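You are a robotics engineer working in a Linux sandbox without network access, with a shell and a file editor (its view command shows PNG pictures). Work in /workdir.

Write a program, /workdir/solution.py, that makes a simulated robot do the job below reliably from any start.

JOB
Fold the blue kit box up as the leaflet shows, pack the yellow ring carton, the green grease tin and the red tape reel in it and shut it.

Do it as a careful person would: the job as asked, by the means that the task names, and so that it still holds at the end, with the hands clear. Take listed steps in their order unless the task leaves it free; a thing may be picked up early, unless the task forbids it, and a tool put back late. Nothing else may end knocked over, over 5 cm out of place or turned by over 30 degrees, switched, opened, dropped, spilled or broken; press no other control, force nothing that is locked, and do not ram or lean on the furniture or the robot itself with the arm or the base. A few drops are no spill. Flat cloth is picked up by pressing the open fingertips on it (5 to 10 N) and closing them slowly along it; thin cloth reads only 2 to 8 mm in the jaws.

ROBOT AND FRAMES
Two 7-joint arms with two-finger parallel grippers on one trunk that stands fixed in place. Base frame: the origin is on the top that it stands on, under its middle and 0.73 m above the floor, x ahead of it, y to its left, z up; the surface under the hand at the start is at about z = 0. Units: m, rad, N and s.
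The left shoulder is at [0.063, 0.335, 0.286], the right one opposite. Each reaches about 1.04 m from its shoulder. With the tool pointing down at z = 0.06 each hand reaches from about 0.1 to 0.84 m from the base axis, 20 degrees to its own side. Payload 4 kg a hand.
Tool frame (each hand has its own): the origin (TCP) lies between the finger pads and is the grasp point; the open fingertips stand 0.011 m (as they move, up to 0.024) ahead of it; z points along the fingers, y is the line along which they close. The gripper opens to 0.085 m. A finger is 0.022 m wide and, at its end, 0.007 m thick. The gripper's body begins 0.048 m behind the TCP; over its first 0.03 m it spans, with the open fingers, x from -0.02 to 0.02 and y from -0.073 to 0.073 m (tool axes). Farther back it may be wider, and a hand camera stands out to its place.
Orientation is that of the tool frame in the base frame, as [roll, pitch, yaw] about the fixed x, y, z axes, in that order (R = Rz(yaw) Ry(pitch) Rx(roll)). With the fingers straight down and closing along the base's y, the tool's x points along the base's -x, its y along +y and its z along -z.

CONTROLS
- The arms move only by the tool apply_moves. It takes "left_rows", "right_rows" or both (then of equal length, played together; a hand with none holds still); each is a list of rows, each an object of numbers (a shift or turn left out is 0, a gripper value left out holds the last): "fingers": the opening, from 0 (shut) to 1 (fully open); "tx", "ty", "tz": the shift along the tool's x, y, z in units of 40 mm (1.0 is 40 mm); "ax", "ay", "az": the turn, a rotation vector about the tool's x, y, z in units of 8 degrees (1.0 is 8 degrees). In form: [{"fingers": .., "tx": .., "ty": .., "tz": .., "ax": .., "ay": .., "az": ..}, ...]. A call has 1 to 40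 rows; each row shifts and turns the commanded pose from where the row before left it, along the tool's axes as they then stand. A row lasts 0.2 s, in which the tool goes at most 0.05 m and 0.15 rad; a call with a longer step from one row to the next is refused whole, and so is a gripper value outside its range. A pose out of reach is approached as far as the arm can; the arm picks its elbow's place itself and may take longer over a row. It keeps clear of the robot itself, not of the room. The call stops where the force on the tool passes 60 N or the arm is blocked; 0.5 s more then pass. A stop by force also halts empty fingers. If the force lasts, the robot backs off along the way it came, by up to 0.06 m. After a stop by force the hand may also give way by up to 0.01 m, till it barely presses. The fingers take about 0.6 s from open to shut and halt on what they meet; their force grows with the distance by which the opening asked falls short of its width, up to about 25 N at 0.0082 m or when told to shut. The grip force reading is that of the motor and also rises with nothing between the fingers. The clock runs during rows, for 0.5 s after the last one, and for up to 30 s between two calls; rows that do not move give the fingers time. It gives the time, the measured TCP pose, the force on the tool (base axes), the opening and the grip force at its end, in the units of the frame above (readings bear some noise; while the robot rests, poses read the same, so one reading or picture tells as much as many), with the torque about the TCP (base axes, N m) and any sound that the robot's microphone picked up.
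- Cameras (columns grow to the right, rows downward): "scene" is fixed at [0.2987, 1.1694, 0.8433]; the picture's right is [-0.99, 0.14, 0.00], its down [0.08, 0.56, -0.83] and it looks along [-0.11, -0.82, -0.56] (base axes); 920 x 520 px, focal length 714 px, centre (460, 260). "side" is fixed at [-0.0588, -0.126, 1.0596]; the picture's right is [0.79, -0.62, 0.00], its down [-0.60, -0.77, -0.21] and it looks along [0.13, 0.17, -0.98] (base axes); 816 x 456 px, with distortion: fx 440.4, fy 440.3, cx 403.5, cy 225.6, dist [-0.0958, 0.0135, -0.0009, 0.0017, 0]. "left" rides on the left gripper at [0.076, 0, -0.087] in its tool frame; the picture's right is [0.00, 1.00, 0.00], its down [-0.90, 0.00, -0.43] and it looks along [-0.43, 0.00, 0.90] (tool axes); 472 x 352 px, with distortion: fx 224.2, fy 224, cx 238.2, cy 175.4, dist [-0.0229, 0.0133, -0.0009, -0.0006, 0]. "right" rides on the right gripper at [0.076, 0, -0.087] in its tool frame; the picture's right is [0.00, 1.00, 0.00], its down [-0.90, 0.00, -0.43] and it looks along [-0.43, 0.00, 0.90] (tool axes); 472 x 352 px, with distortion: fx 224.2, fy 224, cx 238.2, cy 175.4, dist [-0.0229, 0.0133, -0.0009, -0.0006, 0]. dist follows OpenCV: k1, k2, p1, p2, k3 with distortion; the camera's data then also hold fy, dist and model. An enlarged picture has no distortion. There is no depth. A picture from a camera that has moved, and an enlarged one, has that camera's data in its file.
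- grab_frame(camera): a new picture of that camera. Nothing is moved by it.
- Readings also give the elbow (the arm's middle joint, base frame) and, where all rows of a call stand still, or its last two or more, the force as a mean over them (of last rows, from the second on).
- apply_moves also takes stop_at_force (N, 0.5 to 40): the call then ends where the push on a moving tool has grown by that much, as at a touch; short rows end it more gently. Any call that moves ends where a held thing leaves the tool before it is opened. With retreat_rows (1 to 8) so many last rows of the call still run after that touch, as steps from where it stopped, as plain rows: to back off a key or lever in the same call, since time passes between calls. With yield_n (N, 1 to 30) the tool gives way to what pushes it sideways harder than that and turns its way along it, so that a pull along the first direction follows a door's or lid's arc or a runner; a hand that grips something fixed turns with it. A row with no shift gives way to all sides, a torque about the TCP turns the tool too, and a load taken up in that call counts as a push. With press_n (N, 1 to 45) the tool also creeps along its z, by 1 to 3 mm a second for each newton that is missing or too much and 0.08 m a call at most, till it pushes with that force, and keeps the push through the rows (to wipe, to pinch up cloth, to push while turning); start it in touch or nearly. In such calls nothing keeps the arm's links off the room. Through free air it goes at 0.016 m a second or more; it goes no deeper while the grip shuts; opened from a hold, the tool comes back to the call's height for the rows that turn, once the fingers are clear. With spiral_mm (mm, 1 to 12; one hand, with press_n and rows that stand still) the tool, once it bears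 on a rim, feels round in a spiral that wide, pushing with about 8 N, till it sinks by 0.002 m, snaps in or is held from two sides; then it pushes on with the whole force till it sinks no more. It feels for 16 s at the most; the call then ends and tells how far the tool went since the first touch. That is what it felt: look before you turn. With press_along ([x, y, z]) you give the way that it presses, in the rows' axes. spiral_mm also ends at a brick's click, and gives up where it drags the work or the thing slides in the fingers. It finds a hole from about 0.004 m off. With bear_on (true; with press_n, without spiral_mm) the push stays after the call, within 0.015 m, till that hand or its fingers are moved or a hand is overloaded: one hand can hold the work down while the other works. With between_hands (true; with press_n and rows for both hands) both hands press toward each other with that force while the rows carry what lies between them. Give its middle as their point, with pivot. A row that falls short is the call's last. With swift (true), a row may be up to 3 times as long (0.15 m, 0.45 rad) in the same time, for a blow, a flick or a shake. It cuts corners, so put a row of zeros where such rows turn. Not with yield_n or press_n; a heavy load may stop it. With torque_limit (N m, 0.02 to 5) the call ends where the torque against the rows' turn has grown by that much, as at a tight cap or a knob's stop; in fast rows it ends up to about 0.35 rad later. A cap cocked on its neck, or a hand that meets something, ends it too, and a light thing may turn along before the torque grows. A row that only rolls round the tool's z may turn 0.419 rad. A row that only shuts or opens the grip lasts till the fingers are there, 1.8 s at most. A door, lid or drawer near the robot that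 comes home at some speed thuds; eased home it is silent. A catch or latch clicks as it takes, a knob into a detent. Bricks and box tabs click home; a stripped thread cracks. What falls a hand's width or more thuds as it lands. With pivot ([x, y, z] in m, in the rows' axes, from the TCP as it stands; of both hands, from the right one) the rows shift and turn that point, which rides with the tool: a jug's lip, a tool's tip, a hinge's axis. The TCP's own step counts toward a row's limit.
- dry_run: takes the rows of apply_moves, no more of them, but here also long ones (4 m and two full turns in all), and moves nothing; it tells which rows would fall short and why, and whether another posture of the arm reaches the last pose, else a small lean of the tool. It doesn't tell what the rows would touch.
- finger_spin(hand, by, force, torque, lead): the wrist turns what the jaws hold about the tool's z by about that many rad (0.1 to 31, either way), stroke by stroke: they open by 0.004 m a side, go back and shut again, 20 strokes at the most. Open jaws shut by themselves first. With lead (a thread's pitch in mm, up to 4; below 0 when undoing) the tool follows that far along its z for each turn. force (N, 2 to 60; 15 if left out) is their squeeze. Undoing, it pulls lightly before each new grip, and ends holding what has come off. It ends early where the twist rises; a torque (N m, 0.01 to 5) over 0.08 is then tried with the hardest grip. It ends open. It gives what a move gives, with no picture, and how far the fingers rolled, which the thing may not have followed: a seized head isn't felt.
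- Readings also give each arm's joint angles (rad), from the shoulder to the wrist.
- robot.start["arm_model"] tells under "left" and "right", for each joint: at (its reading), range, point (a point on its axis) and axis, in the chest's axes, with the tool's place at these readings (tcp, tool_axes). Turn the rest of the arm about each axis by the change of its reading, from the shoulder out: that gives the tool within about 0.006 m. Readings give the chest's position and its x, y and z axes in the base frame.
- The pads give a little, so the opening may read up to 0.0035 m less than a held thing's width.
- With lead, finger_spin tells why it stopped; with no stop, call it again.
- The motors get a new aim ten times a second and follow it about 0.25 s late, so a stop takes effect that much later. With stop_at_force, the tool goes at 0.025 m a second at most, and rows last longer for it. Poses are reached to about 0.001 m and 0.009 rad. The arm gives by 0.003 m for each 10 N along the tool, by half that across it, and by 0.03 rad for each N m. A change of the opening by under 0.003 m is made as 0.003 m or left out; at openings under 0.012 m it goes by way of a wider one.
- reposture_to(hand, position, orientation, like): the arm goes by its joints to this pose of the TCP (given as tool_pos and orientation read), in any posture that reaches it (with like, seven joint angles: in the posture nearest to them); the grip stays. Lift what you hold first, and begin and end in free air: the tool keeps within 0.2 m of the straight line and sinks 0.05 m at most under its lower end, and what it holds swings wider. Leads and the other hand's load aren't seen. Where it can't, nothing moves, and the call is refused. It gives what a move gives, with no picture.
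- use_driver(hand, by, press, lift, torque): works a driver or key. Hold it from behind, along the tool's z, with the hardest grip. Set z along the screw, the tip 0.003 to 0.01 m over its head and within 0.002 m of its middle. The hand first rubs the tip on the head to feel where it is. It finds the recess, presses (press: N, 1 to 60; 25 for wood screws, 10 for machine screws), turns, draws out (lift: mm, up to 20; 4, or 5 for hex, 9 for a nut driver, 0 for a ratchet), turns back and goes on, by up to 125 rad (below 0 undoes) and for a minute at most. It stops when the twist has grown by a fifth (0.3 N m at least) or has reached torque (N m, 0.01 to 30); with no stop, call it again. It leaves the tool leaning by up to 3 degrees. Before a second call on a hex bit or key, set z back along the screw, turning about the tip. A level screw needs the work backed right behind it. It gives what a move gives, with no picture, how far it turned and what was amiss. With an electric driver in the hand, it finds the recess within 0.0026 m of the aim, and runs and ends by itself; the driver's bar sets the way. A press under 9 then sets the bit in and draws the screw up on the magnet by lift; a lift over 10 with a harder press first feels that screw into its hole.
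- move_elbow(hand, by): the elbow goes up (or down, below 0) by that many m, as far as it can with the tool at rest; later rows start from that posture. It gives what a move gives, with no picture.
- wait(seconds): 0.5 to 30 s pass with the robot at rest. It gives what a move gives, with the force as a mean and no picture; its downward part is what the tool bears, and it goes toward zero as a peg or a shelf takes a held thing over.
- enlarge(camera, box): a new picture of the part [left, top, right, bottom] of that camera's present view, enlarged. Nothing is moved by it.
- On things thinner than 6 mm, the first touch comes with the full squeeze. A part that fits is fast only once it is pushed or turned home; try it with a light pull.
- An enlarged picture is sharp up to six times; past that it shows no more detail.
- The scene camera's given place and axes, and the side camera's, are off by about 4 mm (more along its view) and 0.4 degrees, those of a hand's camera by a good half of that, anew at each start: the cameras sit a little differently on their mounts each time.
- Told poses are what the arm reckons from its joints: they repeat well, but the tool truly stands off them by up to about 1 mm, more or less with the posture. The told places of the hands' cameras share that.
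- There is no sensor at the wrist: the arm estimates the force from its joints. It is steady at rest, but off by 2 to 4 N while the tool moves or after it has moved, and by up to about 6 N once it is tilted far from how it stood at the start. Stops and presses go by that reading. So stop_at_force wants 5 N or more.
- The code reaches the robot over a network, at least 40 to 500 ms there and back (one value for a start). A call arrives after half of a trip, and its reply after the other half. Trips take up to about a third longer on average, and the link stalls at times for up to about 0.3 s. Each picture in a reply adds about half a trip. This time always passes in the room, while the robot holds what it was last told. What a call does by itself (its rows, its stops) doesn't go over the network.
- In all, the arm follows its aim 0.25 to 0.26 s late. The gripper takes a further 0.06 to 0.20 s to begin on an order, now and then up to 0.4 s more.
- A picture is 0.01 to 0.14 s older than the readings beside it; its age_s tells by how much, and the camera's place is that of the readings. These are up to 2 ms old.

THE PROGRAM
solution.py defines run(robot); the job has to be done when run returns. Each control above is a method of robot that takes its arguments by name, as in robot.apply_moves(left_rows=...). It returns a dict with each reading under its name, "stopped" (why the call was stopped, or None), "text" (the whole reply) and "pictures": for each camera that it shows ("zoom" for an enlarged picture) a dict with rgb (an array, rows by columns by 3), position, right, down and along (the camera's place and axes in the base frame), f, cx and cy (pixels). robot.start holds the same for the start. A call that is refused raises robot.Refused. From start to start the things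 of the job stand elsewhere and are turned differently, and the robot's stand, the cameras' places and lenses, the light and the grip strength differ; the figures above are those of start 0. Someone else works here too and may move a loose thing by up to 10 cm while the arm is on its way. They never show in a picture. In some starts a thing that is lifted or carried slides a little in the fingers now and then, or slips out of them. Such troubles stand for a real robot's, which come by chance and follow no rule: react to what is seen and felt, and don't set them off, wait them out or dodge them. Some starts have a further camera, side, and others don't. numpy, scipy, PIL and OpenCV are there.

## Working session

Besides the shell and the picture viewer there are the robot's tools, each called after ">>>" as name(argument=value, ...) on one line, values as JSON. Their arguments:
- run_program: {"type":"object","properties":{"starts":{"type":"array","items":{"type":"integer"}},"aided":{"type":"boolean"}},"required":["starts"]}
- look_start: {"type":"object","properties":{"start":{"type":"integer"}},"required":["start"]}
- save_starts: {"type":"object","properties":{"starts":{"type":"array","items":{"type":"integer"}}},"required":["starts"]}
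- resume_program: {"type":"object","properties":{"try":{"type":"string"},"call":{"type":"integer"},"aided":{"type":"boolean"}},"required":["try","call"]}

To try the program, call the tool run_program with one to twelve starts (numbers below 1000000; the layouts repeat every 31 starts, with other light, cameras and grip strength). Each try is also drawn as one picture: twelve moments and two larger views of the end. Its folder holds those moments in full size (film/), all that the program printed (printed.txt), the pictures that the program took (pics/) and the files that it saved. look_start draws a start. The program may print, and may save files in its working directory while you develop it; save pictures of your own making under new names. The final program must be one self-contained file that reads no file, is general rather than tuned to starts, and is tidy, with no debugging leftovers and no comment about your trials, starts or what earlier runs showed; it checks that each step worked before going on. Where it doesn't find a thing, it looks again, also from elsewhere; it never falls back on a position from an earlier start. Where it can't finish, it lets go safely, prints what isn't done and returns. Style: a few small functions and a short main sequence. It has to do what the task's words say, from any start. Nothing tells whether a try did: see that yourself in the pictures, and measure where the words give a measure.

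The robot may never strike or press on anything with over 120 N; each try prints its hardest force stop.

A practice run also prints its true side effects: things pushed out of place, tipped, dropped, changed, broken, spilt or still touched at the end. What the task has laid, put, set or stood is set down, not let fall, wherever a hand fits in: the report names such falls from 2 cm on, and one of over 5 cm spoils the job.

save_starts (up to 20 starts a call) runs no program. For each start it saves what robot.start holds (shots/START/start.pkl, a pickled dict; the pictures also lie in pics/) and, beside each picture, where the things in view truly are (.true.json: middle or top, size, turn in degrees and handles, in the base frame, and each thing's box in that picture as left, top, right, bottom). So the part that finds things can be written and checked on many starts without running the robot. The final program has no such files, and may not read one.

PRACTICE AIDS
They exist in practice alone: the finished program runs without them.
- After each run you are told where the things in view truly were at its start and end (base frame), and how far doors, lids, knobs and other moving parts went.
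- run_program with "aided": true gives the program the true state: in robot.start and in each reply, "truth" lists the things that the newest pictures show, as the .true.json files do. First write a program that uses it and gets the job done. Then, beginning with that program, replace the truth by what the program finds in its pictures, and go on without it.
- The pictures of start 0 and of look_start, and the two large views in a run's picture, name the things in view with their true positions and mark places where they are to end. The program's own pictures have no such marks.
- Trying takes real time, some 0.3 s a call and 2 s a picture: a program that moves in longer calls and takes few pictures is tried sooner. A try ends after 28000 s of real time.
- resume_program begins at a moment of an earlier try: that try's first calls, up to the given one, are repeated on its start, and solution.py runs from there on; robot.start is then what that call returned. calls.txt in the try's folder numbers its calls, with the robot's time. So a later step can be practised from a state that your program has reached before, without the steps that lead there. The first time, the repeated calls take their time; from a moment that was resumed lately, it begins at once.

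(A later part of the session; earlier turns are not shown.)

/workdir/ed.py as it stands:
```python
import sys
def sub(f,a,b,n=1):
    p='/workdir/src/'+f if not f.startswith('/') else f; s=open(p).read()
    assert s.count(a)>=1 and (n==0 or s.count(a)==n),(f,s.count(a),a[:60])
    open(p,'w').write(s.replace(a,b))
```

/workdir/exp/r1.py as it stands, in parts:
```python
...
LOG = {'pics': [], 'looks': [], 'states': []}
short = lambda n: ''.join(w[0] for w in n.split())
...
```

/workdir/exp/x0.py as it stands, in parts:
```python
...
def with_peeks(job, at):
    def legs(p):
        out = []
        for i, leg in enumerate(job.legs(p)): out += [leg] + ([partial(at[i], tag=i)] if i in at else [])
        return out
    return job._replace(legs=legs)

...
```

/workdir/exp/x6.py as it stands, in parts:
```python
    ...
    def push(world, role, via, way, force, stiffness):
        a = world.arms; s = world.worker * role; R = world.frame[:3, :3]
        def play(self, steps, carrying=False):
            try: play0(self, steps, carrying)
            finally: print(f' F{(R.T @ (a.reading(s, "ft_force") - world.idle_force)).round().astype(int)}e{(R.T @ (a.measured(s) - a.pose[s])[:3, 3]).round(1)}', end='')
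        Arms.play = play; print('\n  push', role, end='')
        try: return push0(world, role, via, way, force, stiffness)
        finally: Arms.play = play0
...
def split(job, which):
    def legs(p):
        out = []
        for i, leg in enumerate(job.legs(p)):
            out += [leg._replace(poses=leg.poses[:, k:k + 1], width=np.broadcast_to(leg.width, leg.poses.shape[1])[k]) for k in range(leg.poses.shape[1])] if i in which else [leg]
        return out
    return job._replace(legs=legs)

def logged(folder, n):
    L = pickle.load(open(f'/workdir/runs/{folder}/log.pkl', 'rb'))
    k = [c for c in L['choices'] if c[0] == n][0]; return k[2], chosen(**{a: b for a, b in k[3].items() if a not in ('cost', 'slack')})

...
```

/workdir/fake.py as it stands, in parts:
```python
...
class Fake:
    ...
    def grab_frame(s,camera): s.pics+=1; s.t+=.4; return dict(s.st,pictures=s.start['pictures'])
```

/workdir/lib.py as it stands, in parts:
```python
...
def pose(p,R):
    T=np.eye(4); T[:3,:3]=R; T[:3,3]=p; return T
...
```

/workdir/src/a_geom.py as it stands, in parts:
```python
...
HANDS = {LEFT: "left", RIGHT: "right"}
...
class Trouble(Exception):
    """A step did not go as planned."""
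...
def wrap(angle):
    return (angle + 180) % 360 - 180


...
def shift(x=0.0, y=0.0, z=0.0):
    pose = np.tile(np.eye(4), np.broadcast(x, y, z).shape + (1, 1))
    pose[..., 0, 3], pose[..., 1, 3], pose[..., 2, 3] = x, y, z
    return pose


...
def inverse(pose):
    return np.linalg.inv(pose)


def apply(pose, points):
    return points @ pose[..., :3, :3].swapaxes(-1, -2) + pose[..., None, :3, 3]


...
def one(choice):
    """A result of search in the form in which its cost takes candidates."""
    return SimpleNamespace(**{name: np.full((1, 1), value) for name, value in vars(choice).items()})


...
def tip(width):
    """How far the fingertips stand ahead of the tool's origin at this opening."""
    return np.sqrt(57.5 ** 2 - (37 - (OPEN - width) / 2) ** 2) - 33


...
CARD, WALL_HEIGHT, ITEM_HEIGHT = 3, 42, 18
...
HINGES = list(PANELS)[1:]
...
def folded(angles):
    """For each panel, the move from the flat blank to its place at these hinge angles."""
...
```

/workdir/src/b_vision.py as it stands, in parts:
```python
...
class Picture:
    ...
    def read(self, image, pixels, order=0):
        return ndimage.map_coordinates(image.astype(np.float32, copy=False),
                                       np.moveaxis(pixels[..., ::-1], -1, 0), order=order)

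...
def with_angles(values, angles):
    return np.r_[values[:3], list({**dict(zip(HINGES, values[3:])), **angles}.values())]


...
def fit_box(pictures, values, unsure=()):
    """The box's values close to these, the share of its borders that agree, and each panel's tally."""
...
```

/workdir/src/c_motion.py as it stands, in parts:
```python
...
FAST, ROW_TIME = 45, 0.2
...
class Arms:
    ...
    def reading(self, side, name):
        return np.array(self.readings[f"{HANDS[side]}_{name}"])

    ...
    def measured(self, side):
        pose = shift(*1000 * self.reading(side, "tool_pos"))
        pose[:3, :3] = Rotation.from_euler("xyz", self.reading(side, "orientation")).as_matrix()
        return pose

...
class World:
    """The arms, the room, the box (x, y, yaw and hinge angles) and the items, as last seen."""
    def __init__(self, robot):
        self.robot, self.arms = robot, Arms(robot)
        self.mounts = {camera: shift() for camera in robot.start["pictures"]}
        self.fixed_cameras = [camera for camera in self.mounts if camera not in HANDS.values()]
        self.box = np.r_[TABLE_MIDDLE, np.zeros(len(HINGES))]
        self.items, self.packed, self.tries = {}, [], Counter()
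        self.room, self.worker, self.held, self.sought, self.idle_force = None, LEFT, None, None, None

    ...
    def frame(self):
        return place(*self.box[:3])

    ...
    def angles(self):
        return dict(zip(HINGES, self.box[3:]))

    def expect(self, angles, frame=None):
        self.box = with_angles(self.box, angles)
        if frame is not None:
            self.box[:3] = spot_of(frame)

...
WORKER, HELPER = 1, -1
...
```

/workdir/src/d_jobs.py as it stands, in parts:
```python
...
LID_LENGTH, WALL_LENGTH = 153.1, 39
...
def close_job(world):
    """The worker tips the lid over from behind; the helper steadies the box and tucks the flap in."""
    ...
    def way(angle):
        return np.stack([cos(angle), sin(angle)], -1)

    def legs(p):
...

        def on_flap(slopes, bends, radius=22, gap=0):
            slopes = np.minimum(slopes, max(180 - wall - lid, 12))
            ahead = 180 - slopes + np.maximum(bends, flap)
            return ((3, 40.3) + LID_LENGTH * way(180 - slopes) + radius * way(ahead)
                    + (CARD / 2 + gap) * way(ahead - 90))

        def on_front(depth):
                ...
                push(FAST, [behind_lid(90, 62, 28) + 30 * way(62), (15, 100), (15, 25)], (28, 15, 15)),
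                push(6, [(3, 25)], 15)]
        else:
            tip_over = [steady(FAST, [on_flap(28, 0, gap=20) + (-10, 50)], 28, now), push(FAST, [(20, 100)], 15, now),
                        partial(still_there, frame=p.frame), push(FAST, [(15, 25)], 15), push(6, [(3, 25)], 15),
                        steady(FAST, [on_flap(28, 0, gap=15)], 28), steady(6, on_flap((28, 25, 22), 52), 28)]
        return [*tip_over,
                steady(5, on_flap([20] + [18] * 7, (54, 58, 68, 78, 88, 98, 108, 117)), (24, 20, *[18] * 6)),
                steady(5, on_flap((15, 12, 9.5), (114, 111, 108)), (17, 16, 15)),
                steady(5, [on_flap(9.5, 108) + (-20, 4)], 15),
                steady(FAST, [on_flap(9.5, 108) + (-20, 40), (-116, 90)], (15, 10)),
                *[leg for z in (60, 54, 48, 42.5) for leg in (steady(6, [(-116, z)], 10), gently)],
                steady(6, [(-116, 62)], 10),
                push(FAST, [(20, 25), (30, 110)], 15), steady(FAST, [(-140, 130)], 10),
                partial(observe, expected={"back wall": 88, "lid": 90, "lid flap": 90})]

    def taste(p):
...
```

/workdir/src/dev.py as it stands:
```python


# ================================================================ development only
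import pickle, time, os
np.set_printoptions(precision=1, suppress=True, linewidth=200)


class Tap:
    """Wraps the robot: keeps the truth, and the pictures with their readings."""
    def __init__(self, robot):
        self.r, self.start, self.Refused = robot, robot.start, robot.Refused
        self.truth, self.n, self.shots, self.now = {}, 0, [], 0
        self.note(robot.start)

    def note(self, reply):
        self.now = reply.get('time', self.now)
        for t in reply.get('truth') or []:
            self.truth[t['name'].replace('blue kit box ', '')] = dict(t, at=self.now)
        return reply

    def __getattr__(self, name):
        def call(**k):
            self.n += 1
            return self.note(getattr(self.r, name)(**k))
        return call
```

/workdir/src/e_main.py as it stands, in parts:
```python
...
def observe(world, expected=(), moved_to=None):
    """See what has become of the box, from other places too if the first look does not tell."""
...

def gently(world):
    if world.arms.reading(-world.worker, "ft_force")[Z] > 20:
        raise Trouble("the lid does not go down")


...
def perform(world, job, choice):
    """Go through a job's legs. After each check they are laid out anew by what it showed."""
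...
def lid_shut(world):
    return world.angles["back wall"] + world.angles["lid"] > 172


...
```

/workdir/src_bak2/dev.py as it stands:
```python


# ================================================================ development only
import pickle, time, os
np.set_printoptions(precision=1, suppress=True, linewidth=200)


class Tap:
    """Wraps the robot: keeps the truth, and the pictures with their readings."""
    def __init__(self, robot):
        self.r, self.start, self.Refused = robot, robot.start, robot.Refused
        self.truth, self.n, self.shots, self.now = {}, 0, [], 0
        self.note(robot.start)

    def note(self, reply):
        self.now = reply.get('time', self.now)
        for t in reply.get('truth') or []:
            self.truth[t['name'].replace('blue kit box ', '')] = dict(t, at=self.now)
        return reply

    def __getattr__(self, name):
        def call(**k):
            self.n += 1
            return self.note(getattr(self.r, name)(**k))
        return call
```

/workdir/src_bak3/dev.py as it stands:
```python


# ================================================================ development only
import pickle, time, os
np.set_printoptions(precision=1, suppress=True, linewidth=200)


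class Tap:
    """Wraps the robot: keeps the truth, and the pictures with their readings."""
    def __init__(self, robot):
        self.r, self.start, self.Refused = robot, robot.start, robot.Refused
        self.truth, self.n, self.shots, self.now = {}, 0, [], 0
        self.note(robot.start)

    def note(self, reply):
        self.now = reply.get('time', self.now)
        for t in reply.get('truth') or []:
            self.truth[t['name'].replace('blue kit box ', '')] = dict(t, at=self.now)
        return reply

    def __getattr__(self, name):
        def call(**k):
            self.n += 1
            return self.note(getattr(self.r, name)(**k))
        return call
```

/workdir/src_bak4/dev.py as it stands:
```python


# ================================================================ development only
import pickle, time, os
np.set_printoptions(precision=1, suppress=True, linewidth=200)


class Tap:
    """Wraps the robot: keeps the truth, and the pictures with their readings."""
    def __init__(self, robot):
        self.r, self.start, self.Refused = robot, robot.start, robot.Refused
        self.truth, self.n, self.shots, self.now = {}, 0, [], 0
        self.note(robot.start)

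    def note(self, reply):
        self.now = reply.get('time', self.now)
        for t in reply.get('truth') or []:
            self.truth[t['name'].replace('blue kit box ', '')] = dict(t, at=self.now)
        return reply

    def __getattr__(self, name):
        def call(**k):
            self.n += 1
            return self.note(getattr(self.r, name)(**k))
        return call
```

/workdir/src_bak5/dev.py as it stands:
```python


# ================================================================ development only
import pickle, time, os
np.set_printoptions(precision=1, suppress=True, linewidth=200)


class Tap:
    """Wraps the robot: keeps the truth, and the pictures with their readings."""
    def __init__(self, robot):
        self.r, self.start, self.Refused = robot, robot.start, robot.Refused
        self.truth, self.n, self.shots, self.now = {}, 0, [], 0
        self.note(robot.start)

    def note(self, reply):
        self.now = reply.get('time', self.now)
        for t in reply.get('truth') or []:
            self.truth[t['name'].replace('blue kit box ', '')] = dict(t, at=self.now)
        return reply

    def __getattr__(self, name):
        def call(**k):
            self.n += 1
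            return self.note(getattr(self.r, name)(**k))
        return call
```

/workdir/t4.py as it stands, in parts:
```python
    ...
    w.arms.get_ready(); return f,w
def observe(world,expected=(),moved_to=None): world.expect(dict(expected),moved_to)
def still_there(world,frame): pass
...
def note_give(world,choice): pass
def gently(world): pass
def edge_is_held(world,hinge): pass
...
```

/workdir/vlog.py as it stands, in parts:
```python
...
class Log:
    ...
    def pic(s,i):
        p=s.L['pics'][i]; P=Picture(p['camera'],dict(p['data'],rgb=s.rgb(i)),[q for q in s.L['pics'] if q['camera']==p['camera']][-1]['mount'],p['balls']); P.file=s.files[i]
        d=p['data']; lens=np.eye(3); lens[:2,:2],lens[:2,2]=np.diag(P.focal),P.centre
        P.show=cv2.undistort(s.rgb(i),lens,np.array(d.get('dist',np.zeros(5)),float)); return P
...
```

View /workdir/v/a.png

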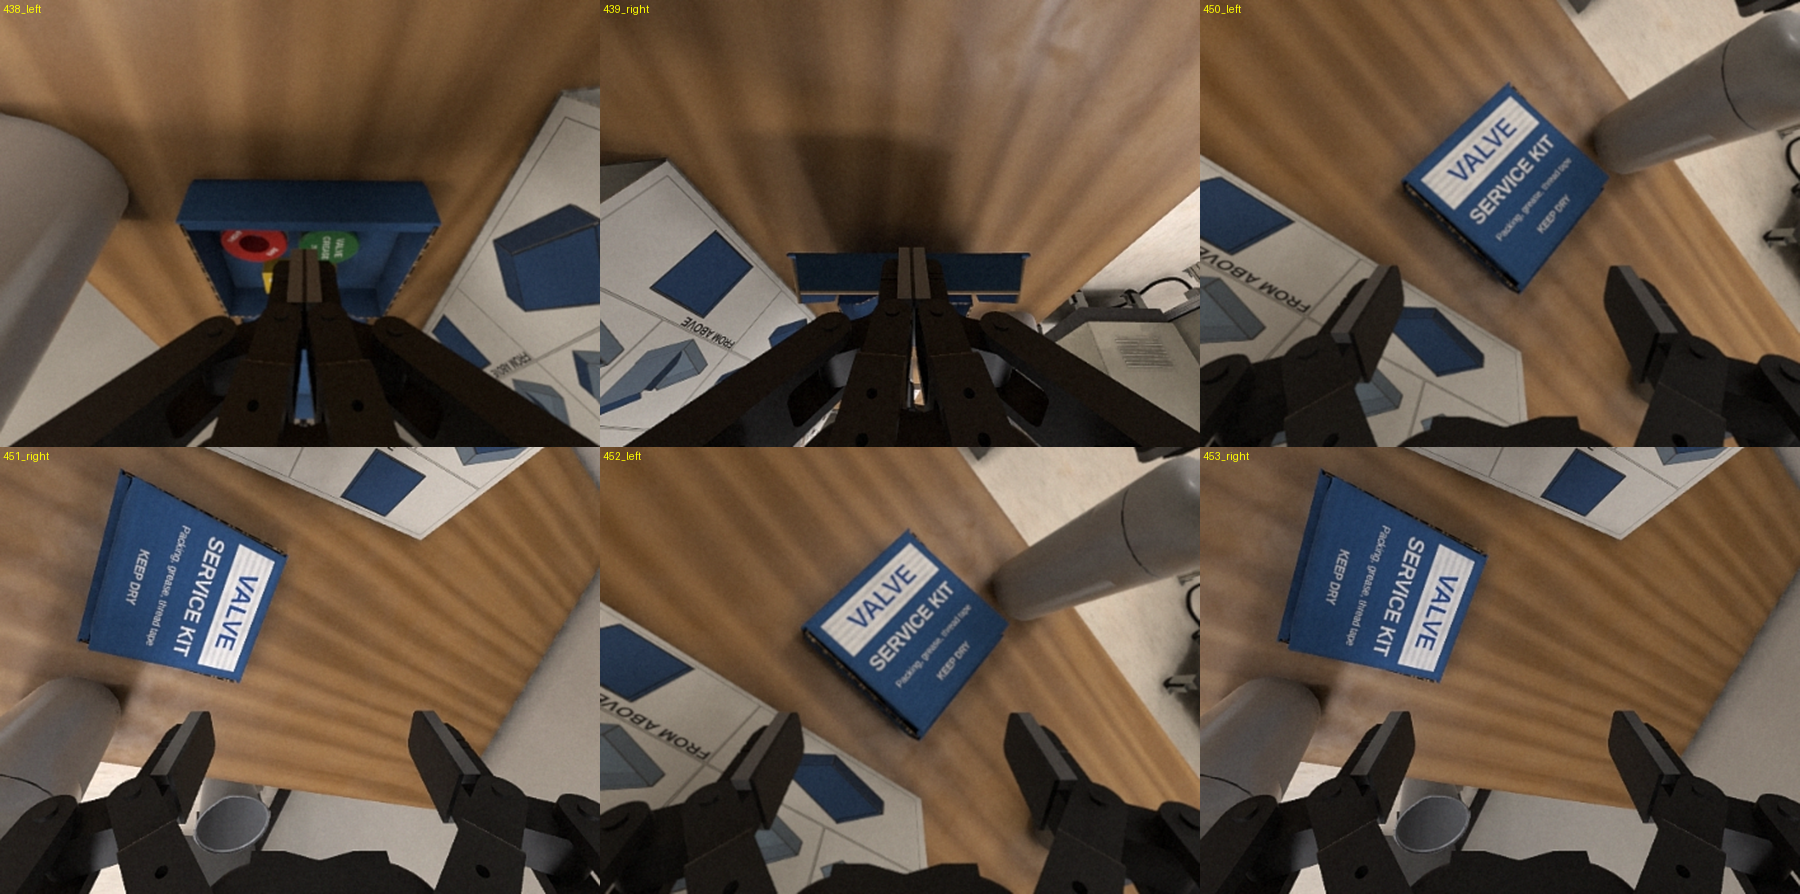

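```bash
cd /workdir; cat exp/x0.py; echo ------; cat exp/x6.py; echo -----; cat exp/z2.py; cat > /tmp/rs.py <<'EOF'
EOF
grep -c . runs/103_start116/printed.txt
```

```text
def peek(world, names, waits=(0,), tag='', zoom=False):
    tap = world.robot; s = ''; a = world.arms
    for t in waits:
        if t: tap.wait(seconds=t)
        tap.grab_frame(camera=HANDS[world.worker])
        if any(tap.truth[n]['at'] < tap.now for n in names): tap.grab_frame(camera=HANDS[-world.worker])
        s += ' '.join(f"{short(n)}={tap.truth[n]['now']:.0f}" for n in names) + ' | '
    B = inverse(world.frame); b = tap.truth['blue kit box']
    d = apply(B, np.array([b['centre']]) * 1000)[0, :2]
    s += f'box {d.round()} {wrap(b["yaw"] - world.box[2]):.0f}'
    for side in (world.worker, -world.worker):
        s += f' F{(B[:3, :3] @ a.reading(side, "ft_force")).round().astype(int)}e{(B[:3, :3] @ (a.measured(side) - a.pose[side])[:3, 3]).round().astype(int)}'
    print(f'\n  {tag}', s, end='')

def with_peeks(job, at):
    def legs(p):
        out = []
        for i, leg in enumerate(job.legs(p)): out += [leg] + ([partial(at[i], tag=i)] if i in at else [])
        return out
    return job._replace(legs=legs)

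def chosen(**k):
    c = one(SimpleNamespace(**k)); c.cost = c.slack = 0; return c
------
def verbose():
    G = globals(); play0 = Arms.play; push0 = push_on
    def push(world, role, via, way, force, stiffness):
        a = world.arms; s = world.worker * role; R = world.frame[:3, :3]
        def play(self, steps, carrying=False):
            try: play0(self, steps, carrying)
            finally: print(f' F{(R.T @ (a.reading(s, "ft_force") - world.idle_force)).round().astype(int)}e{(R.T @ (a.measured(s) - a.pose[s])[:3, 3]).round(1)}', end='')
        Arms.play = play; print('\n  push', role, end='')
        try: return push0(world, role, via, way, force, stiffness)
        finally: Arms.play = play0
    G['push_on'] = push

def split(job, which):
    def legs(p):
        out = []
        for i, leg in enumerate(job.legs(p)):
            out += [leg._replace(poses=leg.poses[:, k:k + 1], width=np.broadcast_to(leg.width, leg.poses.shape[1])[k]) for k in range(leg.poses.shape[1])] if i in which else [leg]
        return out
    return job._replace(legs=legs)

def logged(folder, n):
    L = pickle.load(open(f'/workdir/runs/{folder}/log.pkl', 'rb'))
    k = [c for c in L['choices'] if c[0] == n][0]; return k[2], chosen(**{a: b for a, b in k[3].items() if a not in ('cost', 'slack')})

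def padpeek(name):
    def f(world, tag):
        peek(world, [name], tag=tag); a = world.arms; s = world.worker; o = a.opening(s)
        P = apply(inverse(world.frame @ place(*PANELS[name].hinge)) @ a.measured(s), np.array([(x, y * o / 2, tip(o)) for x in (-11, 11) for y in (-1, 1)]))
        P = P[P[:, 0] > P[:, 0].mean()]; print(f' pad {P[P[:, 2].argmin()]}', end='')
    return f
-----
# replay a logged job with the readings after every leg
ORIGINAL = True
def report(world, tag):
    a = world.arms; B = inverse(world.frame); s = ''
    for side in (world.worker, -world.worker):
        s += f' F{(B[:3, :3] @ a.reading(side, "ft_force")).round().astype(int)}e{(B[:3, :3] @ (a.measured(side) - a.pose[side])[:3, 3]).round().astype(int)}o{a.opening(side):.0f}el{length(1000 * a.reading(side, "elbow") - elbow_place(joints(a.pose[side], side), side)):.0f}'
    print(f'\n  {tag}', s, end='')

def run0(robot):
    world = World(robot); a = world.arms; tap = world.robot; verbose()
    name, c = logged(*LOG['from']); c.frame = world.frame[None, None]; c.sink = np.full((1, 1), 1.8); c.squeeze = np.full((1, 1), 6.)
    part = name.replace('fold the ', ''); item = [n for n in ITEMS if n in name]
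    job = (front_job(world) if part == 'front wall' else ear_job(world, part) if part in EARS else flap_job(world, part) if part in PANELS
           else aside_job(world, item[0], world.frame[None]) if 'aside' in name else pack_job(world, item[0]) if item else close_job(world) if 'shut' in name else lift_job(world))
    legs = job.legs(c)
    job = with_peeks(job, {i: report for i, l in enumerate(legs) if isinstance(l, Leg) and i > 1})
    try: perform(world, job, c)
    except Trouble as e:
        print('\n', str(e)[:330]); report(world, 'end')
        for cam in world.mounts: tap.grab_frame(camera=cam)
5
```

```bash
cd /workdir; cat > exp/z3.py <<'EOF'
# replay a logged closing with truth after every pose near the end
ORIGINAL = True
FROM = 14
def lidpeek(world, tag):
    tap = world.robot; a = world.arms
    names = ['back wall', 'lid', 'lid flap', 'left lid wing', 'right lid wing']
    for cam in (HANDS[-world.worker], HANDS[world.worker], 'scene'):
        if any(tap.truth[n]['at'] < tap.now - 1 for n in names[:3]) or cam == HANDS[-world.worker]: tap.grab_frame(camera=cam)
    B = inverse(world.frame); b = tap.truth['blue kit box']; T = {n: tap.truth[n]['now'] for n in names}
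    s = ' '.join(f"{short(n)}={T[n]:.0f}" + '?' * (tap.truth[n]['at'] < tap.now - 1.5) for n in names)
    d = apply(B, np.array([b['centre']]) * 1000)[0, :2]
    tipp = apply(folded({**world.angles, **T})['lid flap'], np.array([(0, 304, 0.)]))[0]
    s += f' tip{tipp[1:].round(1)} box{d.round()}{wrap(b["yaw"] - world.box[2]):.0f}'
    for side in (world.worker, -world.worker):
        s += f' F{(B[:3, :3] @ a.reading(side, "ft_force")).round().astype(int)}e{(B[:3, :3] @ (a.measured(side) - a.pose[side])[:3, 3]).round().astype(int)}'
    print(f'\n  {tag}', s, end='')

def run0(robot):
    world = World(robot); a = world.arms; tap = world.robot
    name, c = logged(*LOG['from']); c.frame = world.frame[None, None]
    job = close_job(world); n = len(job.legs(c))
    job = split(job, [i for i, l in enumerate(job.legs(c)) if isinstance(l, Leg) and i in SPLIT])
    legs = job.legs(c)
    job = with_peeks(job, {i: lidpeek for i, l in enumerate(legs) if isinstance(l, Leg) and i >= FROM})
    try: perform(world, job, c)
    except Trouble as e:
        print('\n', str(e)[:330]); lidpeek(world, 'end')
SPLIT = [18]
EOF
./mk2 exp/r1.py exp/x0.py exp/x6.py exp/z3.py
```

```text
(no output)
```

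>>> resume_program(try="103_start116", call=388, aided=true)

```text
start 116: the program ran to its end; ended at 848 s after 44 calls; force stops 0; side effects: none; picture: runs/104_start116/film.png
truly, at the start (base frame, m): blue kit box middle [0.25, -0.25, 0.002], turned -121.0 degrees; yellow ring carton middle [0.099, -0.049, 0.009], turned 67.0 degrees; blue kit box inside top [0.251, -0.251, 0.003], turned -121.0 degrees; green grease tin middle [0.6, -0.377, 0.009], turned -82.0 degrees; red tape reel middle [0.325, -0.593, 0.009], turned 67.0 degrees; leaflet middle [0.448, -0.094, 0.133], turned -34.0 degrees; blue kit box lid flap middle [0.496, -0.401, 0.002], turned to 0.0 degrees (shut 90.0, open 0.0); blue kit box right lid wing middle [0.372, -0.433, 0.002], turned to 0.0 degrees (shut 90.0, open 0.0); blue kit box lid middle [0.418, -0.353, 0.002], turned to 0.0 degrees (shut 90.0, open 0.0); blue kit box left side middle [0.303, -0.164, 0.002], turned to 0.0 degrees (shut 90.0, open 0.0); blue kit box left back ear middle [0.388, -0.217, 0.002], turned to 0.0 degrees (shut 90.0, open 0.0); blue kit box right back ear middle [0.283, -0.389, 0.002], turned to 0.0 degrees (shut 90.0, open 0.0); blue kit box left front ear middle [0.215, -0.111, 0.002], turned to 0.0 degrees (shut 90.0, open 0.0); blue kit box left lid wing middle [0.468, -0.277, 0.002], turned to 0.0 degrees (shut 90.0, open 0.0); blue kit box back wall middle [0.336, -0.303, 0.002], turned to -0.0 degrees (shut 90.0, open 0.0); blue kit box front wall middle [0.163, -0.198, 0.002], turned to -0.0 degrees (shut 90.0, open 0.0)
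truly, at the end (base frame, m): blue kit box middle [0.242, -0.253, 0.002], turned -132.0 degrees; yellow ring carton middle [0.266, -0.283, 0.012], turned -132.0 degrees; blue kit box inside top [0.244, -0.254, 0.003], turned -132.0 degrees; red tape reel middle [0.191, -0.265, 0.012], turned 101.0 degrees; blue kit box wall top middle [0.184, -0.201, 0.04], turned to 93.3 degrees (shut 90.0, open 0.0); blue kit box back wall middle [0.304, -0.308, 0.021], turned to 86.9 degrees (shut 90.0, open 0.0); blue kit box lid flap middle [0.19, -0.206, 0.023], turned to 85.2 degrees (shut 90.0, open 0.0); blue kit box front wall middle [0.182, -0.199, 0.021], turned to 89.2 degrees (shut 90.0, open 0.0); blue kit box inner wall middle [0.187, -0.203, 0.021], turned to 85.6 degrees (shut 90.0, open 0.0); blue kit box right back ear middle [0.261, -0.35, 0.021], turned to 89.3 degrees (shut 90.0, open 0.0); blue kit box left back ear middle [0.341, -0.262, 0.021], turned to 89.2 degrees (shut 90.0, open 0.0); blue kit box lid middle [0.248, -0.258, 0.039], turned to 94.1 degrees (shut 90.0, open 0.0); blue kit box right front ear middle [0.146, -0.243, 0.021], turned to 89.5 degrees (shut 90.0, open 0.0); blue kit box left front ear middle [0.222, -0.158, 0.021], turned to 89.5 degrees (shut 90.0, open 0.0); blue kit box right lid wing middle [0.196, -0.313, 0.024], turned to 96.2 degrees (shut 90.0, open 0.0); blue kit box left lid wing middle [0.296, -0.2, 0.024], turned to 96.1 degrees (shut 90.0, open 0.0)
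truly, parts that move: blue kit box lid flap turns from 90 (shut) to 0 (open) degrees: 0 at the start, 0 to 102.3 on the way, 85.2 at the end; blue kit box right lid wing turns from 90 (shut) to 0 (open) degrees: 0 at the start, 0 to 167.6 on the way, 96.2 at the end; blue kit box lid turns from 90 (shut) to 0 (open) degrees: 0 at the start, -0.4 to 94.1 on the way, 94.1 at the end; blue kit box left side turns from 90 (shut) to 0 (open) degrees: 0 at the start, 0 to 146.1 on the way, 89.5 at the end; blue kit box left back ear turns from 90 (shut) to 0 (open) degrees: 0 at the start, -41.2 to 90 on the way, 89.2 at the end; blue kit box right back ear turns from 90 (shut) to 0 (open) degrees: 0 at the start, -42.1 to 90 on the way, 89.3 at the end; blue kit box left front ear turns from 90 (shut) to 0 (open) degrees: 0 at the start, -41.2 to 91.2 on the way, 89.5 at the end; blue kit box left lid wing turns from 90 (shut) to 0 (open) degrees: 0 at the start, 0 to 163 on the way, 96.1 at the end
[388] shut R0/0
  14 bw=26? l=67 lf=57 llw=97 rlw=96 tip[ 85.2 187.9] box[-1.  1.]-0 F[ 3 -1  0]e[0 1 0] F[0 3 2]e[-1 -1  0]
  15 bw=91 l=67 lf=57 llw=97? rlw=96 tip[-86.   83.2] box[-1.  1.]-0 F[2 0 0]e[0 1 0] F[0 3 2]e[-1  0  0]
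  16 bw=91 l=67 lf=57 llw=97? rlw=96 tip[-86.   83.2] box[-1.  1.]-0 F[1 0 1]e[0 0 0] F[0 3 2]e[-1  0  0]
  17 bw=84 l=77 lf=102 llw=97? rlw=96 tip[-64.5  58.9] box[-1.  2.]-0 F[1 4 0]e[0 3 0] F[-1 -4  2]e[ 0 -2  0]
  18 bw=85 l=80 lf=102 llw=97? rlw=96 tip[-65.6  51.1] box[-1.  2.]-0 F[1 3 0]e[0 2 0] F[-2 -1  3]e[ 0 -1  0]
  19 bw=85 l=82 lf=101 llw=97? rlw=96 tip[-66.9  43.8] box[-1.  2.]1 F[1 3 0]e[0 2 0] F[-2 -1  2]e[ 1 -1  1]
  20 bw=86 l=84 lf=98 llw=97? rlw=96 tip[-68.6  38. ] box[-1.  2.]-0 F[1 3 0]e[0 2 0] F[-1 -1  4]e[ 1 -1  1]
  21 bw=86 l=84 lf=88 llw=97 rlw=96 tip[-73.8  37.9] box[-1. -0.]-0 F[0 0 0]e[0 0 0] F[-1  2  1]e[ 1 -1  1]
  22 bw=86 l=84 lf=88 llw=97 rlw=96 tip[-73.8  37.9] box[-1. -0.]-0 F[0 0 0]e[0 1 0] F[ 0  1 -3]e[ 0 -1  0]
  23 bw=86 l=88 lf=89 llw=96 rlw=96 tip[-73.3  26.5] box[-1. -0.]-0 F[0 0 0]e[0 0 0] F[-1  2  2]e[ 1 -1  0]
  25 bw=86 l=90 lf=88 llw=96 rlw=96 tip[-73.1  19.5] box[-1. -0.]-0 F[0 0 0]e[0 0 0] F[-2  2  1]e[1 0 0]
  27 bw=87 l=92 lf=87 llw=96 rlw=96 tip[-73.   13.2] box[-1. -0.]-0 F[0 0 0]e[0 0 0] F[-1  2  2]e[0 0 1]
  29 bw=87 l=94 lf=85 llw=96 rlw=96 tip[-72.8   7.3] box[-1. -0.]-0 F[1 0 0]e[0 0 0] F[-2  1  2]e[ 0 -1  0]
  31 bw=87 l=94 lf=85 llw=96 rlw=96 tip[-72.8   7.3] box[-1. -0.]-0 F[0 0 0]e[0 0 0] F[-2  2 -1]e[ 1 -1  0]
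  32 bw=87 l=94 lf=85 llw=96 rlw=96 tip[-72.8   7.3] box[-1. -0.]-0 F[2 0 0]e[0 0 0] F[-2  2 -1]e[ 1 -1  0]
  33 bw=87 l=94 lf=85 llw=96 rlw=96 tip[-72.8   7.3] box[-1. -0.]-0 F[2 0 0]e[0 0 0] F[-1  3 -2]e[ 1 -1  1] ! bw 95/87,l 84/94;>87,94,85   end 848s cpu 2
```

```bash
cd /workdir; cat vlog.py | head -40; cat > cl1.py <<'EOF'
import sys,os,glob
exec(''.join(open(f).read() for f in sorted(glob.glob('src/[a-e]_*.py'))+['src/dev.py']))
w=SimpleNamespace(angles={**dict.fromkeys(HINGES,90.),'back wall':26,'lid':0,'lid flap':50})
job=close_job(w)
p=one(SimpleNamespace(**{k:0 for k in job.ranges})); p.frame=shift()
for i,l in enumerate(job.legs(p)):
    if isinstance(l,Leg) and l.role==HELPER and i>12:
        for P in l.poses[0]:
            print(i,apply(P,np.array([(11,0,tip(0)),(-11,0,tip(0))]))[:,1:].ravel())
EOF
python cl1.py
```

```text
# offline access to logged pictures and looks
import sys,os,glob,pickle
os.environ['OMP_NUM_THREADS']=os.environ['OPENBLAS_NUM_THREADS']='1'
exec(''.join(open(f).read() for f in sorted(glob.glob('/workdir/src/[a-e]_*.py'))+['/workdir/src/dev.py']))
cv2.setNumThreads(1)
from PIL import Image
short = lambda n: ''.join(w[0] for w in n.split())
NAMES=['x','y','yaw']+[short(n) for n in HINGES]
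class Log:
    def __init__(s,folder):
        s.folder='/workdir/runs/'+folder; s.L=pickle.load(open(s.folder+'/log.pkl','rb'))
        files=sorted(glob.glob(s.folder+'/pics/*.png'),key=lambda f:(int(os.path.basename(f).split('_')[0]),f)); first=[f for f in files if os.path.basename(f).startswith('000_')]; rest=[f for f in files if f not in first]
        s.files=[]
        for p in s.L['pics']:
            if p['first']: s.files.append(s.folder+f"/pics/000_{p['camera']}.png")
            else:
                while not rest[0].endswith(p['camera']+'.png'): rest.pop(0)
                s.files.append(rest.pop(0))
        s.looks=s.L['looks']
    def rgb(s,i): return np.array(Image.open(s.files[i]).convert('RGB'))
    def pic(s,i):
        p=s.L['pics'][i]; P=Picture(p['camera'],dict(p['data'],rgb=s.rgb(i)),[q for q in s.L['pics'] if q['camera']==p['camera']][-1]['mount'],p['balls']); P.file=s.files[i]
        d=p['data']; lens=np.eye(3); lens[:2,:2],lens[:2,2]=np.diag(P.focal),P.centre
        P.show=cv2.undistort(s.rgb(i),lens,np.array(d.get('dist',np.zeros(5)),float)); return P
RUNS=['055_start12','055_start15','058_start4','058_start8','066_start3','066_start9','069_start11','069_start5','088_start11','088_start14','088_start2','088_start3','088_start6']
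def draw(P,values,k=3,crop=True):
    im=cv2.resize(P.show,None,fx=k,fy=k,interpolation=cv2.INTER_CUBIC)
    marks,px,nr=blue_borders(P,box_state(values)); ok=abs(border_offsets(P,px,nr,3))<2
    for p,o in zip(px,ok): cv2.circle(im,tuple(((p+.5)*k).astype(int)),2,(0,255,0) if o else (255,0,0),-1)
    return im
13 [-125.7  119.8 -106.3  130.1]
13 [-96.6 108.4 -77.2 118.8]
14 [-90.6  94.3 -71.2 104.6]
14 [-93.8  86.  -74.3  96.4]
14 [-96.5  77.6 -77.1  88. ]
17 [-98.3  72.7 -78.2  81.6]
17 [-99.4  67.1 -78.7  74.6]
17 [-97.1  64.9 -76.2  71.7]
17 [-94.1  62.5 -73.2  69.3]
17 [-90.8  60.7 -69.8  67.5]
17 [-87.1  59.4 -66.2  66.2]
17 [-83.3  58.8 -62.4  65.6]
17 [-79.9  58.8 -58.9  65.6]
18 [-82.3  51.5 -61.2  58. ]
18 [-84.2  44.1 -63.1  50.2]
18 [-85.8  37.9 -64.5  43.6]
19 [-105.8   41.9  -84.5   47.6]
20 [-105.8   77.9  -84.5   83.6]
20 [-56.   86.2 -34.3  90. ]
21 [-56.   56.2 -34.3  60. ]
23 [-56.   50.2 -34.3  54. ]
25 [-56.   44.2 -34.3  48. ]
27 [-56.   38.7 -34.3  42.5]
29 [-56.   58.2 -34.3  62. ]
31 [-80.  126.2 -58.3 130. ]
```

```bash
cd /workdir; cat > cl2.py <<'EOF'
exec(open('vlog.py').read())
def show(tag,f): print(tag,f'{f.share:.2f}',f.values[[0,1,2,3,6,7,8]])
for run in sys.argv[1:]:
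    L=Log(run); l=[l for l in L.looks if l['kind']=='box'][-1]; P=[L.pic(i) for i in l['pics']]
    print(run,'true',l['true'][[0,1,2,3,6,7,8]],'fit',l['fit'][[0,1,2,3,6,7,8]],f"{l['ok']:.2f}")
    for lid in (84,94):
        v=with_angles(l['prior'],{'back wall':87,'lid':lid,'lid flap':85})
        show(f'  {lid} sure',fit_box(P,v)); show(f'  {lid} lid ',fit_box(P,v,['lid']))
EOF
python cl2.py 103_start116 103_start110 103_start96 103_start112
```

```text
103_start116 true [ 241.  -248.  -133.    89.2   85.6   83.6   85. ] fit [ 244.3 -253.6 -132.7   80.4   96.    85.5   49.7] 0.64
  84 sure 0.77 [ 240.4 -248.6 -132.9   90.4   86.7   82.6   85. ]
  84 lid  0.77 [ 240.6 -248.8 -132.9   90.    87.2   82.1   85. ]
  94 sure 0.64 [ 239.6 -250.2 -132.8   89.7   87.4   94.    85. ]
  94 lid  0.64 [ 239.6 -250.2 -132.8   89.7   87.4   94.    85. ]
103_start110 true [ 295.   213.  -178.    89.3   86.9   94.5   84.9] fit [ 295.   213.3 -177.9   90.    94.6   86.4   90. ] 0.92
  84 sure 0.93 [ 295.3  213.4 -177.9   90.2   93.7   86.5   85. ]
  84 lid  0.92 [ 295.1  213.4 -177.9   90.3   92.6   88.2   85. ]
  94 sure 0.90 [ 294.8  213.4 -178.    90.3   90.9   93.9   85. ]
  94 lid  0.88 [ 294.7  213.4 -178.    90.3   90.2   93.3   85. ]
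103_start96 true [ 251.  -303.  -131.    89.2   86.9   94.5   84.8] fit [ 250.5 -302.4 -130.9   90.7   93.5   90.    90. ] 0.92
  84 sure 0.93 [ 250.5 -302.3 -130.9   90.7   92.9   87.2   85. ]
  84 lid  0.93 [ 250.3 -302.4 -130.9   90.8   91.7   88.7   85. ]
  94 sure 0.91 [ 250.4 -302.3 -130.9   90.9   91.    94.    85. ]
  94 lid  0.91 [ 250.4 -302.3 -130.9   90.9   91.    94.    85. ]
103_start112 true [329.  186.  168.   89.2  86.9  94.2  85.1] fit [329.6 186.1 168.2  90.5  89.9  90.7  90. ] 0.90
  84 sure 0.83 [330.5 185.7 168.2  90.3  90.3  90.   85. ]
  84 lid  0.86 [330.4 185.9 168.3  90.5  88.   92.5  85. ]
  94 sure 0.85 [330.4 185.9 168.2  90.5  87.2  93.2  85. ]
  94 lid  0.85 [330.3 185.9 168.2  90.5  87.5  92.6  85. ]
```

```bash
cd /workdir; cat > /tmp/e3.py <<'EOF'
import sys; sys.path.insert(0, '/workdir')
from ed import sub
sub('d_jobs.py', '''        def on_flap(slopes, bends, radius=22, gap=0):
            slopes = np.minimum(slopes, max(180 - wall - lid, 12))
            ahead = 180 - slopes + np.maximum(bends, flap)
            return ((3, 40.3) + LID_LENGTH * way(180 - slopes) + radius * way(ahead)
                    + (CARD / 2 + gap) * way(ahead - 90))
''', '''        def on_flap(slopes, bends, radius=18, gap=0):
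            slopes = np.minimum(slopes, max(180 - wall - lid, 12))
            ahead = 180 - slopes + np.maximum(bends, min(flap, 70))
            return ((3, 40.3) + LID_LENGTH * way(180 - slopes) + radius * way(ahead)
                    + (CARD / 2 + gap) * way(ahead - 90))
''')
sub('d_jobs.py', '''                steady(5, on_flap((15, 12, 9.5), (114, 111, 108)), (17, 16, 15)),
                steady(5, [on_flap(9.5, 108) + (-20, 4)], 15),
                steady(FAST, [on_flap(9.5, 108) + (-20, 40), (-116, 90)], (15, 10)),
                *[leg for z in (60, 54, 48, 42.5) for leg in (steady(6, [(-116, z)], 10), gently)],
                steady(6, [(-116, 62)], 10),
                push(FAST, [(20, 25), (30, 110)], 15), steady(FAST, [(-140, 130)], 10),
                partial(observe, expected={"back wall": 88, "lid": 90, "lid flap": 90})]
''', '''                steady(5, on_flap((15, 12, 10, 8), (114, 111, 109, 107)), (17, 15, 12, 8)),
                steady(5, [on_flap(8, 107) + (-20, 4)], 8),
                steady(FAST, [on_flap(8, 107) + (-20, 40), (-116, 90)], 10),
                partial(World.expect, angles={"back wall": 87, "lid": 85, "lid flap": 85}),
                *[leg for z in (57, 52, 47, 42.5)
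                  for leg in (steady(6, [(-116, z)], 10), partial(lid_follows, home=z < 43))],
                steady(6, [(-116, 62)], 10), push(FAST, [(20, 25), (30, 110)], 15),
                steady(FAST, [(-140, 130)], 10), partial(observe, expected={"lid": 85})]
''')
sub('e_main.py', '''def gently(world):
    if world.arms.reading(-world.worker, "ft_force")[Z] > 20:
        raise Trouble("the lid does not go down")
''', '''def lid_follows(world, home):
    world.lid_home = False
    if world.arms.reading(-world.worker, "ft_force")[Z] > 20:
        raise Trouble("the lid does not go down")
    world.lid_home = home
''')
sub('e_main.py', '''    return world.angles["back wall"] + world.angles["lid"] > 172
''', '''    """Whether the lid was felt to go all the way down, and is seen to have stayed there."""
    return world.lid_home and world.angles["back wall"] + world.angles["lid"] > 174
''')
sub('c_motion.py', '''        self.items, self.packed, self.tries = {}, [], Counter()
''', '''        self.items, self.packed, self.tries, self.lid_home = {}, [], Counter(), False
''')
sub('/workdir/t4.py', 'def gently(world): pass', 'def lid_follows(world,home): world.lid_home=True; world.expect({"lid":94})')
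sub('/workdir/t4.py', 'def observe(world,expected=(),moved_to=None): world.expect(dict(expected),moved_to)', 'def observe(world,expected=(),moved_to=None): world.expect({"lid":94} if world.lid_home else dict(expected),moved_to)')
EOF
python /tmp/e3.py; sed -i 's/^FROM = 14/FROM = 16/' exp/z3.py; ./mk2 exp/r1.py exp/x0.py exp/x6.py exp/z3.py; python cl1.py | sed -n 6,20p
```

```text
17 [-95.   74.9 -74.9  83.8]
17 [-96.3  69.7 -75.7  77.2]
17 [-94.5  68.  -73.6  74.8]
17 [-92.1  66.  -71.2  72.8]
17 [-89.4  64.4 -68.5  71.2]
17 [-86.4  63.3 -65.5  70.1]
17 [-83.3  62.8 -62.4  69.6]
17 [-80.5  62.8 -59.6  69.6]
18 [-82.9  55.5 -61.8  61.9]
18 [-85.   48.4 -63.7  54.1]
18 [-86.3  44.3 -64.7  48.9]
18 [-87.4  40.5 -65.6  43.6]
19 [-107.4   44.5  -85.6   47.6]
20 [-107.2   79.8  -85.6   83.6]
20 [-56.   86.2 -34.3  90. ]
```

>>> resume_program(try="103_start116", call=388, aided=true)

```text
start 116: the program crashed; ended at 795 s after 0 calls; force stops 0; side effects: none; picture: runs/105_start116/film.png
truly, at the start (base frame, m): blue kit box middle [0.25, -0.25, 0.002], turned -121.0 degrees; yellow ring carton middle [0.099, -0.049, 0.009], turned 67.0 degrees; blue kit box inside top [0.251, -0.251, 0.003], turned -121.0 degrees; green grease tin middle [0.6, -0.377, 0.009], turned -82.0 degrees; red tape reel middle [0.325, -0.593, 0.009], turned 67.0 degrees; leaflet middle [0.448, -0.094, 0.133], turned -34.0 degrees; blue kit box lid flap middle [0.496, -0.401, 0.002], turned to 0.0 degrees (shut 90.0, open 0.0); blue kit box right lid wing middle [0.372, -0.433, 0.002], turned to 0.0 degrees (shut 90.0, open 0.0); blue kit box lid middle [0.418, -0.353, 0.002], turned to 0.0 degrees (shut 90.0, open 0.0); blue kit box left side middle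 [0.303, -0.164, 0.002], turned to 0.0 degrees (shut 90.0, open 0.0); blue kit box left back ear middle [0.388, -0.217, 0.002], turned to 0.0 degrees (shut 90.0, open 0.0); blue kit box right back ear middle [0.283, -0.389, 0.002], turned to 0.0 degrees (shut 90.0, open 0.0); blue kit box left front ear middle [0.215, -0.111, 0.002], turned to 0.0 degrees (shut 90.0, open 0.0); blue kit box left lid wing middle [0.468, -0.277, 0.002], turned to 0.0 degrees (shut 90.0, open 0.0); blue kit box back wall middle [0.336, -0.303, 0.002], turned to -0.0 degrees (shut 90.0, open 0.0); blue kit box front wall middle [0.163, -0.198, 0.002], turned to -0.0 degrees (shut 90.0, open 0.0)
truly, at the end (base frame, m): blue kit box middle [0.241, -0.253, 0.002], turned -132.0 degrees; yellow ring carton middle [0.265, -0.282, 0.012], turned -132.0 degrees; blue kit box inside top [0.243, -0.254, 0.003], turned -132.0 degrees; green grease tin middle [0.234, -0.222, 0.012], turned -40.0 degrees; red tape reel middle [0.191, -0.265, 0.012], turned 101.0 degrees; blue kit box left side middle [0.296, -0.192, 0.021], turned to 89.4 degrees (shut 90.0, open 0.0); blue kit box left back ear middle [0.339, -0.261, 0.021], turned to 89.2 degrees (shut 90.0, open 0.0); blue kit box left front ear middle [0.221, -0.158, 0.021], turned to 89.5 degrees (shut 90.0, open 0.0); blue kit box wall top middle [0.183, -0.2, 0.04], turned to 93.5 degrees (shut 90.0, open 0.0); blue kit box inner wall middle [0.186, -0.203, 0.021], turned to 85.5 degrees (shut 90.0, open 0.0); blue kit box front wall middle [0.18, -0.198, 0.021], turned to 89.3 degrees (shut 90.0, open 0.0); blue kit box back wall middle [0.315, -0.319, 0.01], turned to 25.5 degrees (shut 90.0, open 0.0); leaflet middle [0.448, -0.094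, 0.133], turned -34.0 degrees; blue kit box right back ear middle [0.261, -0.35, 0.021], turned to 86.8 degrees (shut 90.0, open 0.0); blue kit box right side middle [0.187, -0.314, 0.021], turned to 90.3 degrees (shut 90.0, open 0.0); blue kit box left lid wing middle [0.427, -0.318, 0.065], turned to 97.0 degrees (shut 90.0, open 0.0)
truly, parts that move: blue kit box lid flap turns from 90 (shut) to 0 (open) degrees: 0 at the start, 0 to 0 on the way, 0 at the end; blue kit box right lid wing turns from 90 (shut) to 0 (open) degrees: 0 at the start, 0 to 0 on the way, 0 at the end; blue kit box lid turns from 90 (shut) to 0 (open) degrees: 0 at the start, 0 to 0 on the way, 0 at the end; blue kit box left side turns from 90 (shut) to 0 (open) degrees: 0 at the start, 0 to 89.4 on the way, 89.4 at the end; blue kit box left back ear turns from 90 (shut) to 0 (open) degrees: 0 at the start, 0 to 89.2 on the way, 89.2 at the end; blue kit box right back ear turns from 90 (shut) to 0 (open) degrees: 0 at the start, 0 to 86.8 on the way, 86.8 at the end; blue kit box left front ear turns from 90 (shut) to 0 (open) degrees: 0 at the start, 0 to 89.5 on the way, 89.5 at the end; blue kit box left lid wing turns from 90 (shut) to 0 (open) degrees: 0 at the start, 0 to 97 on the way, 97 at the end
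end 795s cpu 1
Traceback (most recent call last):
  File "solution.py", line 2174, in run
    try: run0(tap)
         ~~~~^^^^^
  File "solution.py", line 2250, in run0
    job = close_job(world); n = len(job.legs(c))
                                    ~~~~~~~~^^^
  File "solution.py", line 1537, in legs
    partial(World.expect, angles={"back wall": 87, "lid": 85, "lid flap": 85}),
            ^^^^^^^^^^^^
AttributeError: 'function' object has no attribute 'expect'
```

```bash
cd /workdir; python - <<'EOF'
import sys; sys.path.insert(0, '/workdir')
from ed import sub
sub('d_jobs.py', '''partial(World.expect, angles={"back wall": 87, "lid": 85, "lid flap": 85}),''', '''lambda world: world.expect({"back wall": 87, "lid": 85, "lid flap": 85}),''')
EOF
./mk2 exp/r1.py exp/x0.py exp/x6.py exp/z3.py
```

```text
(no output)
```

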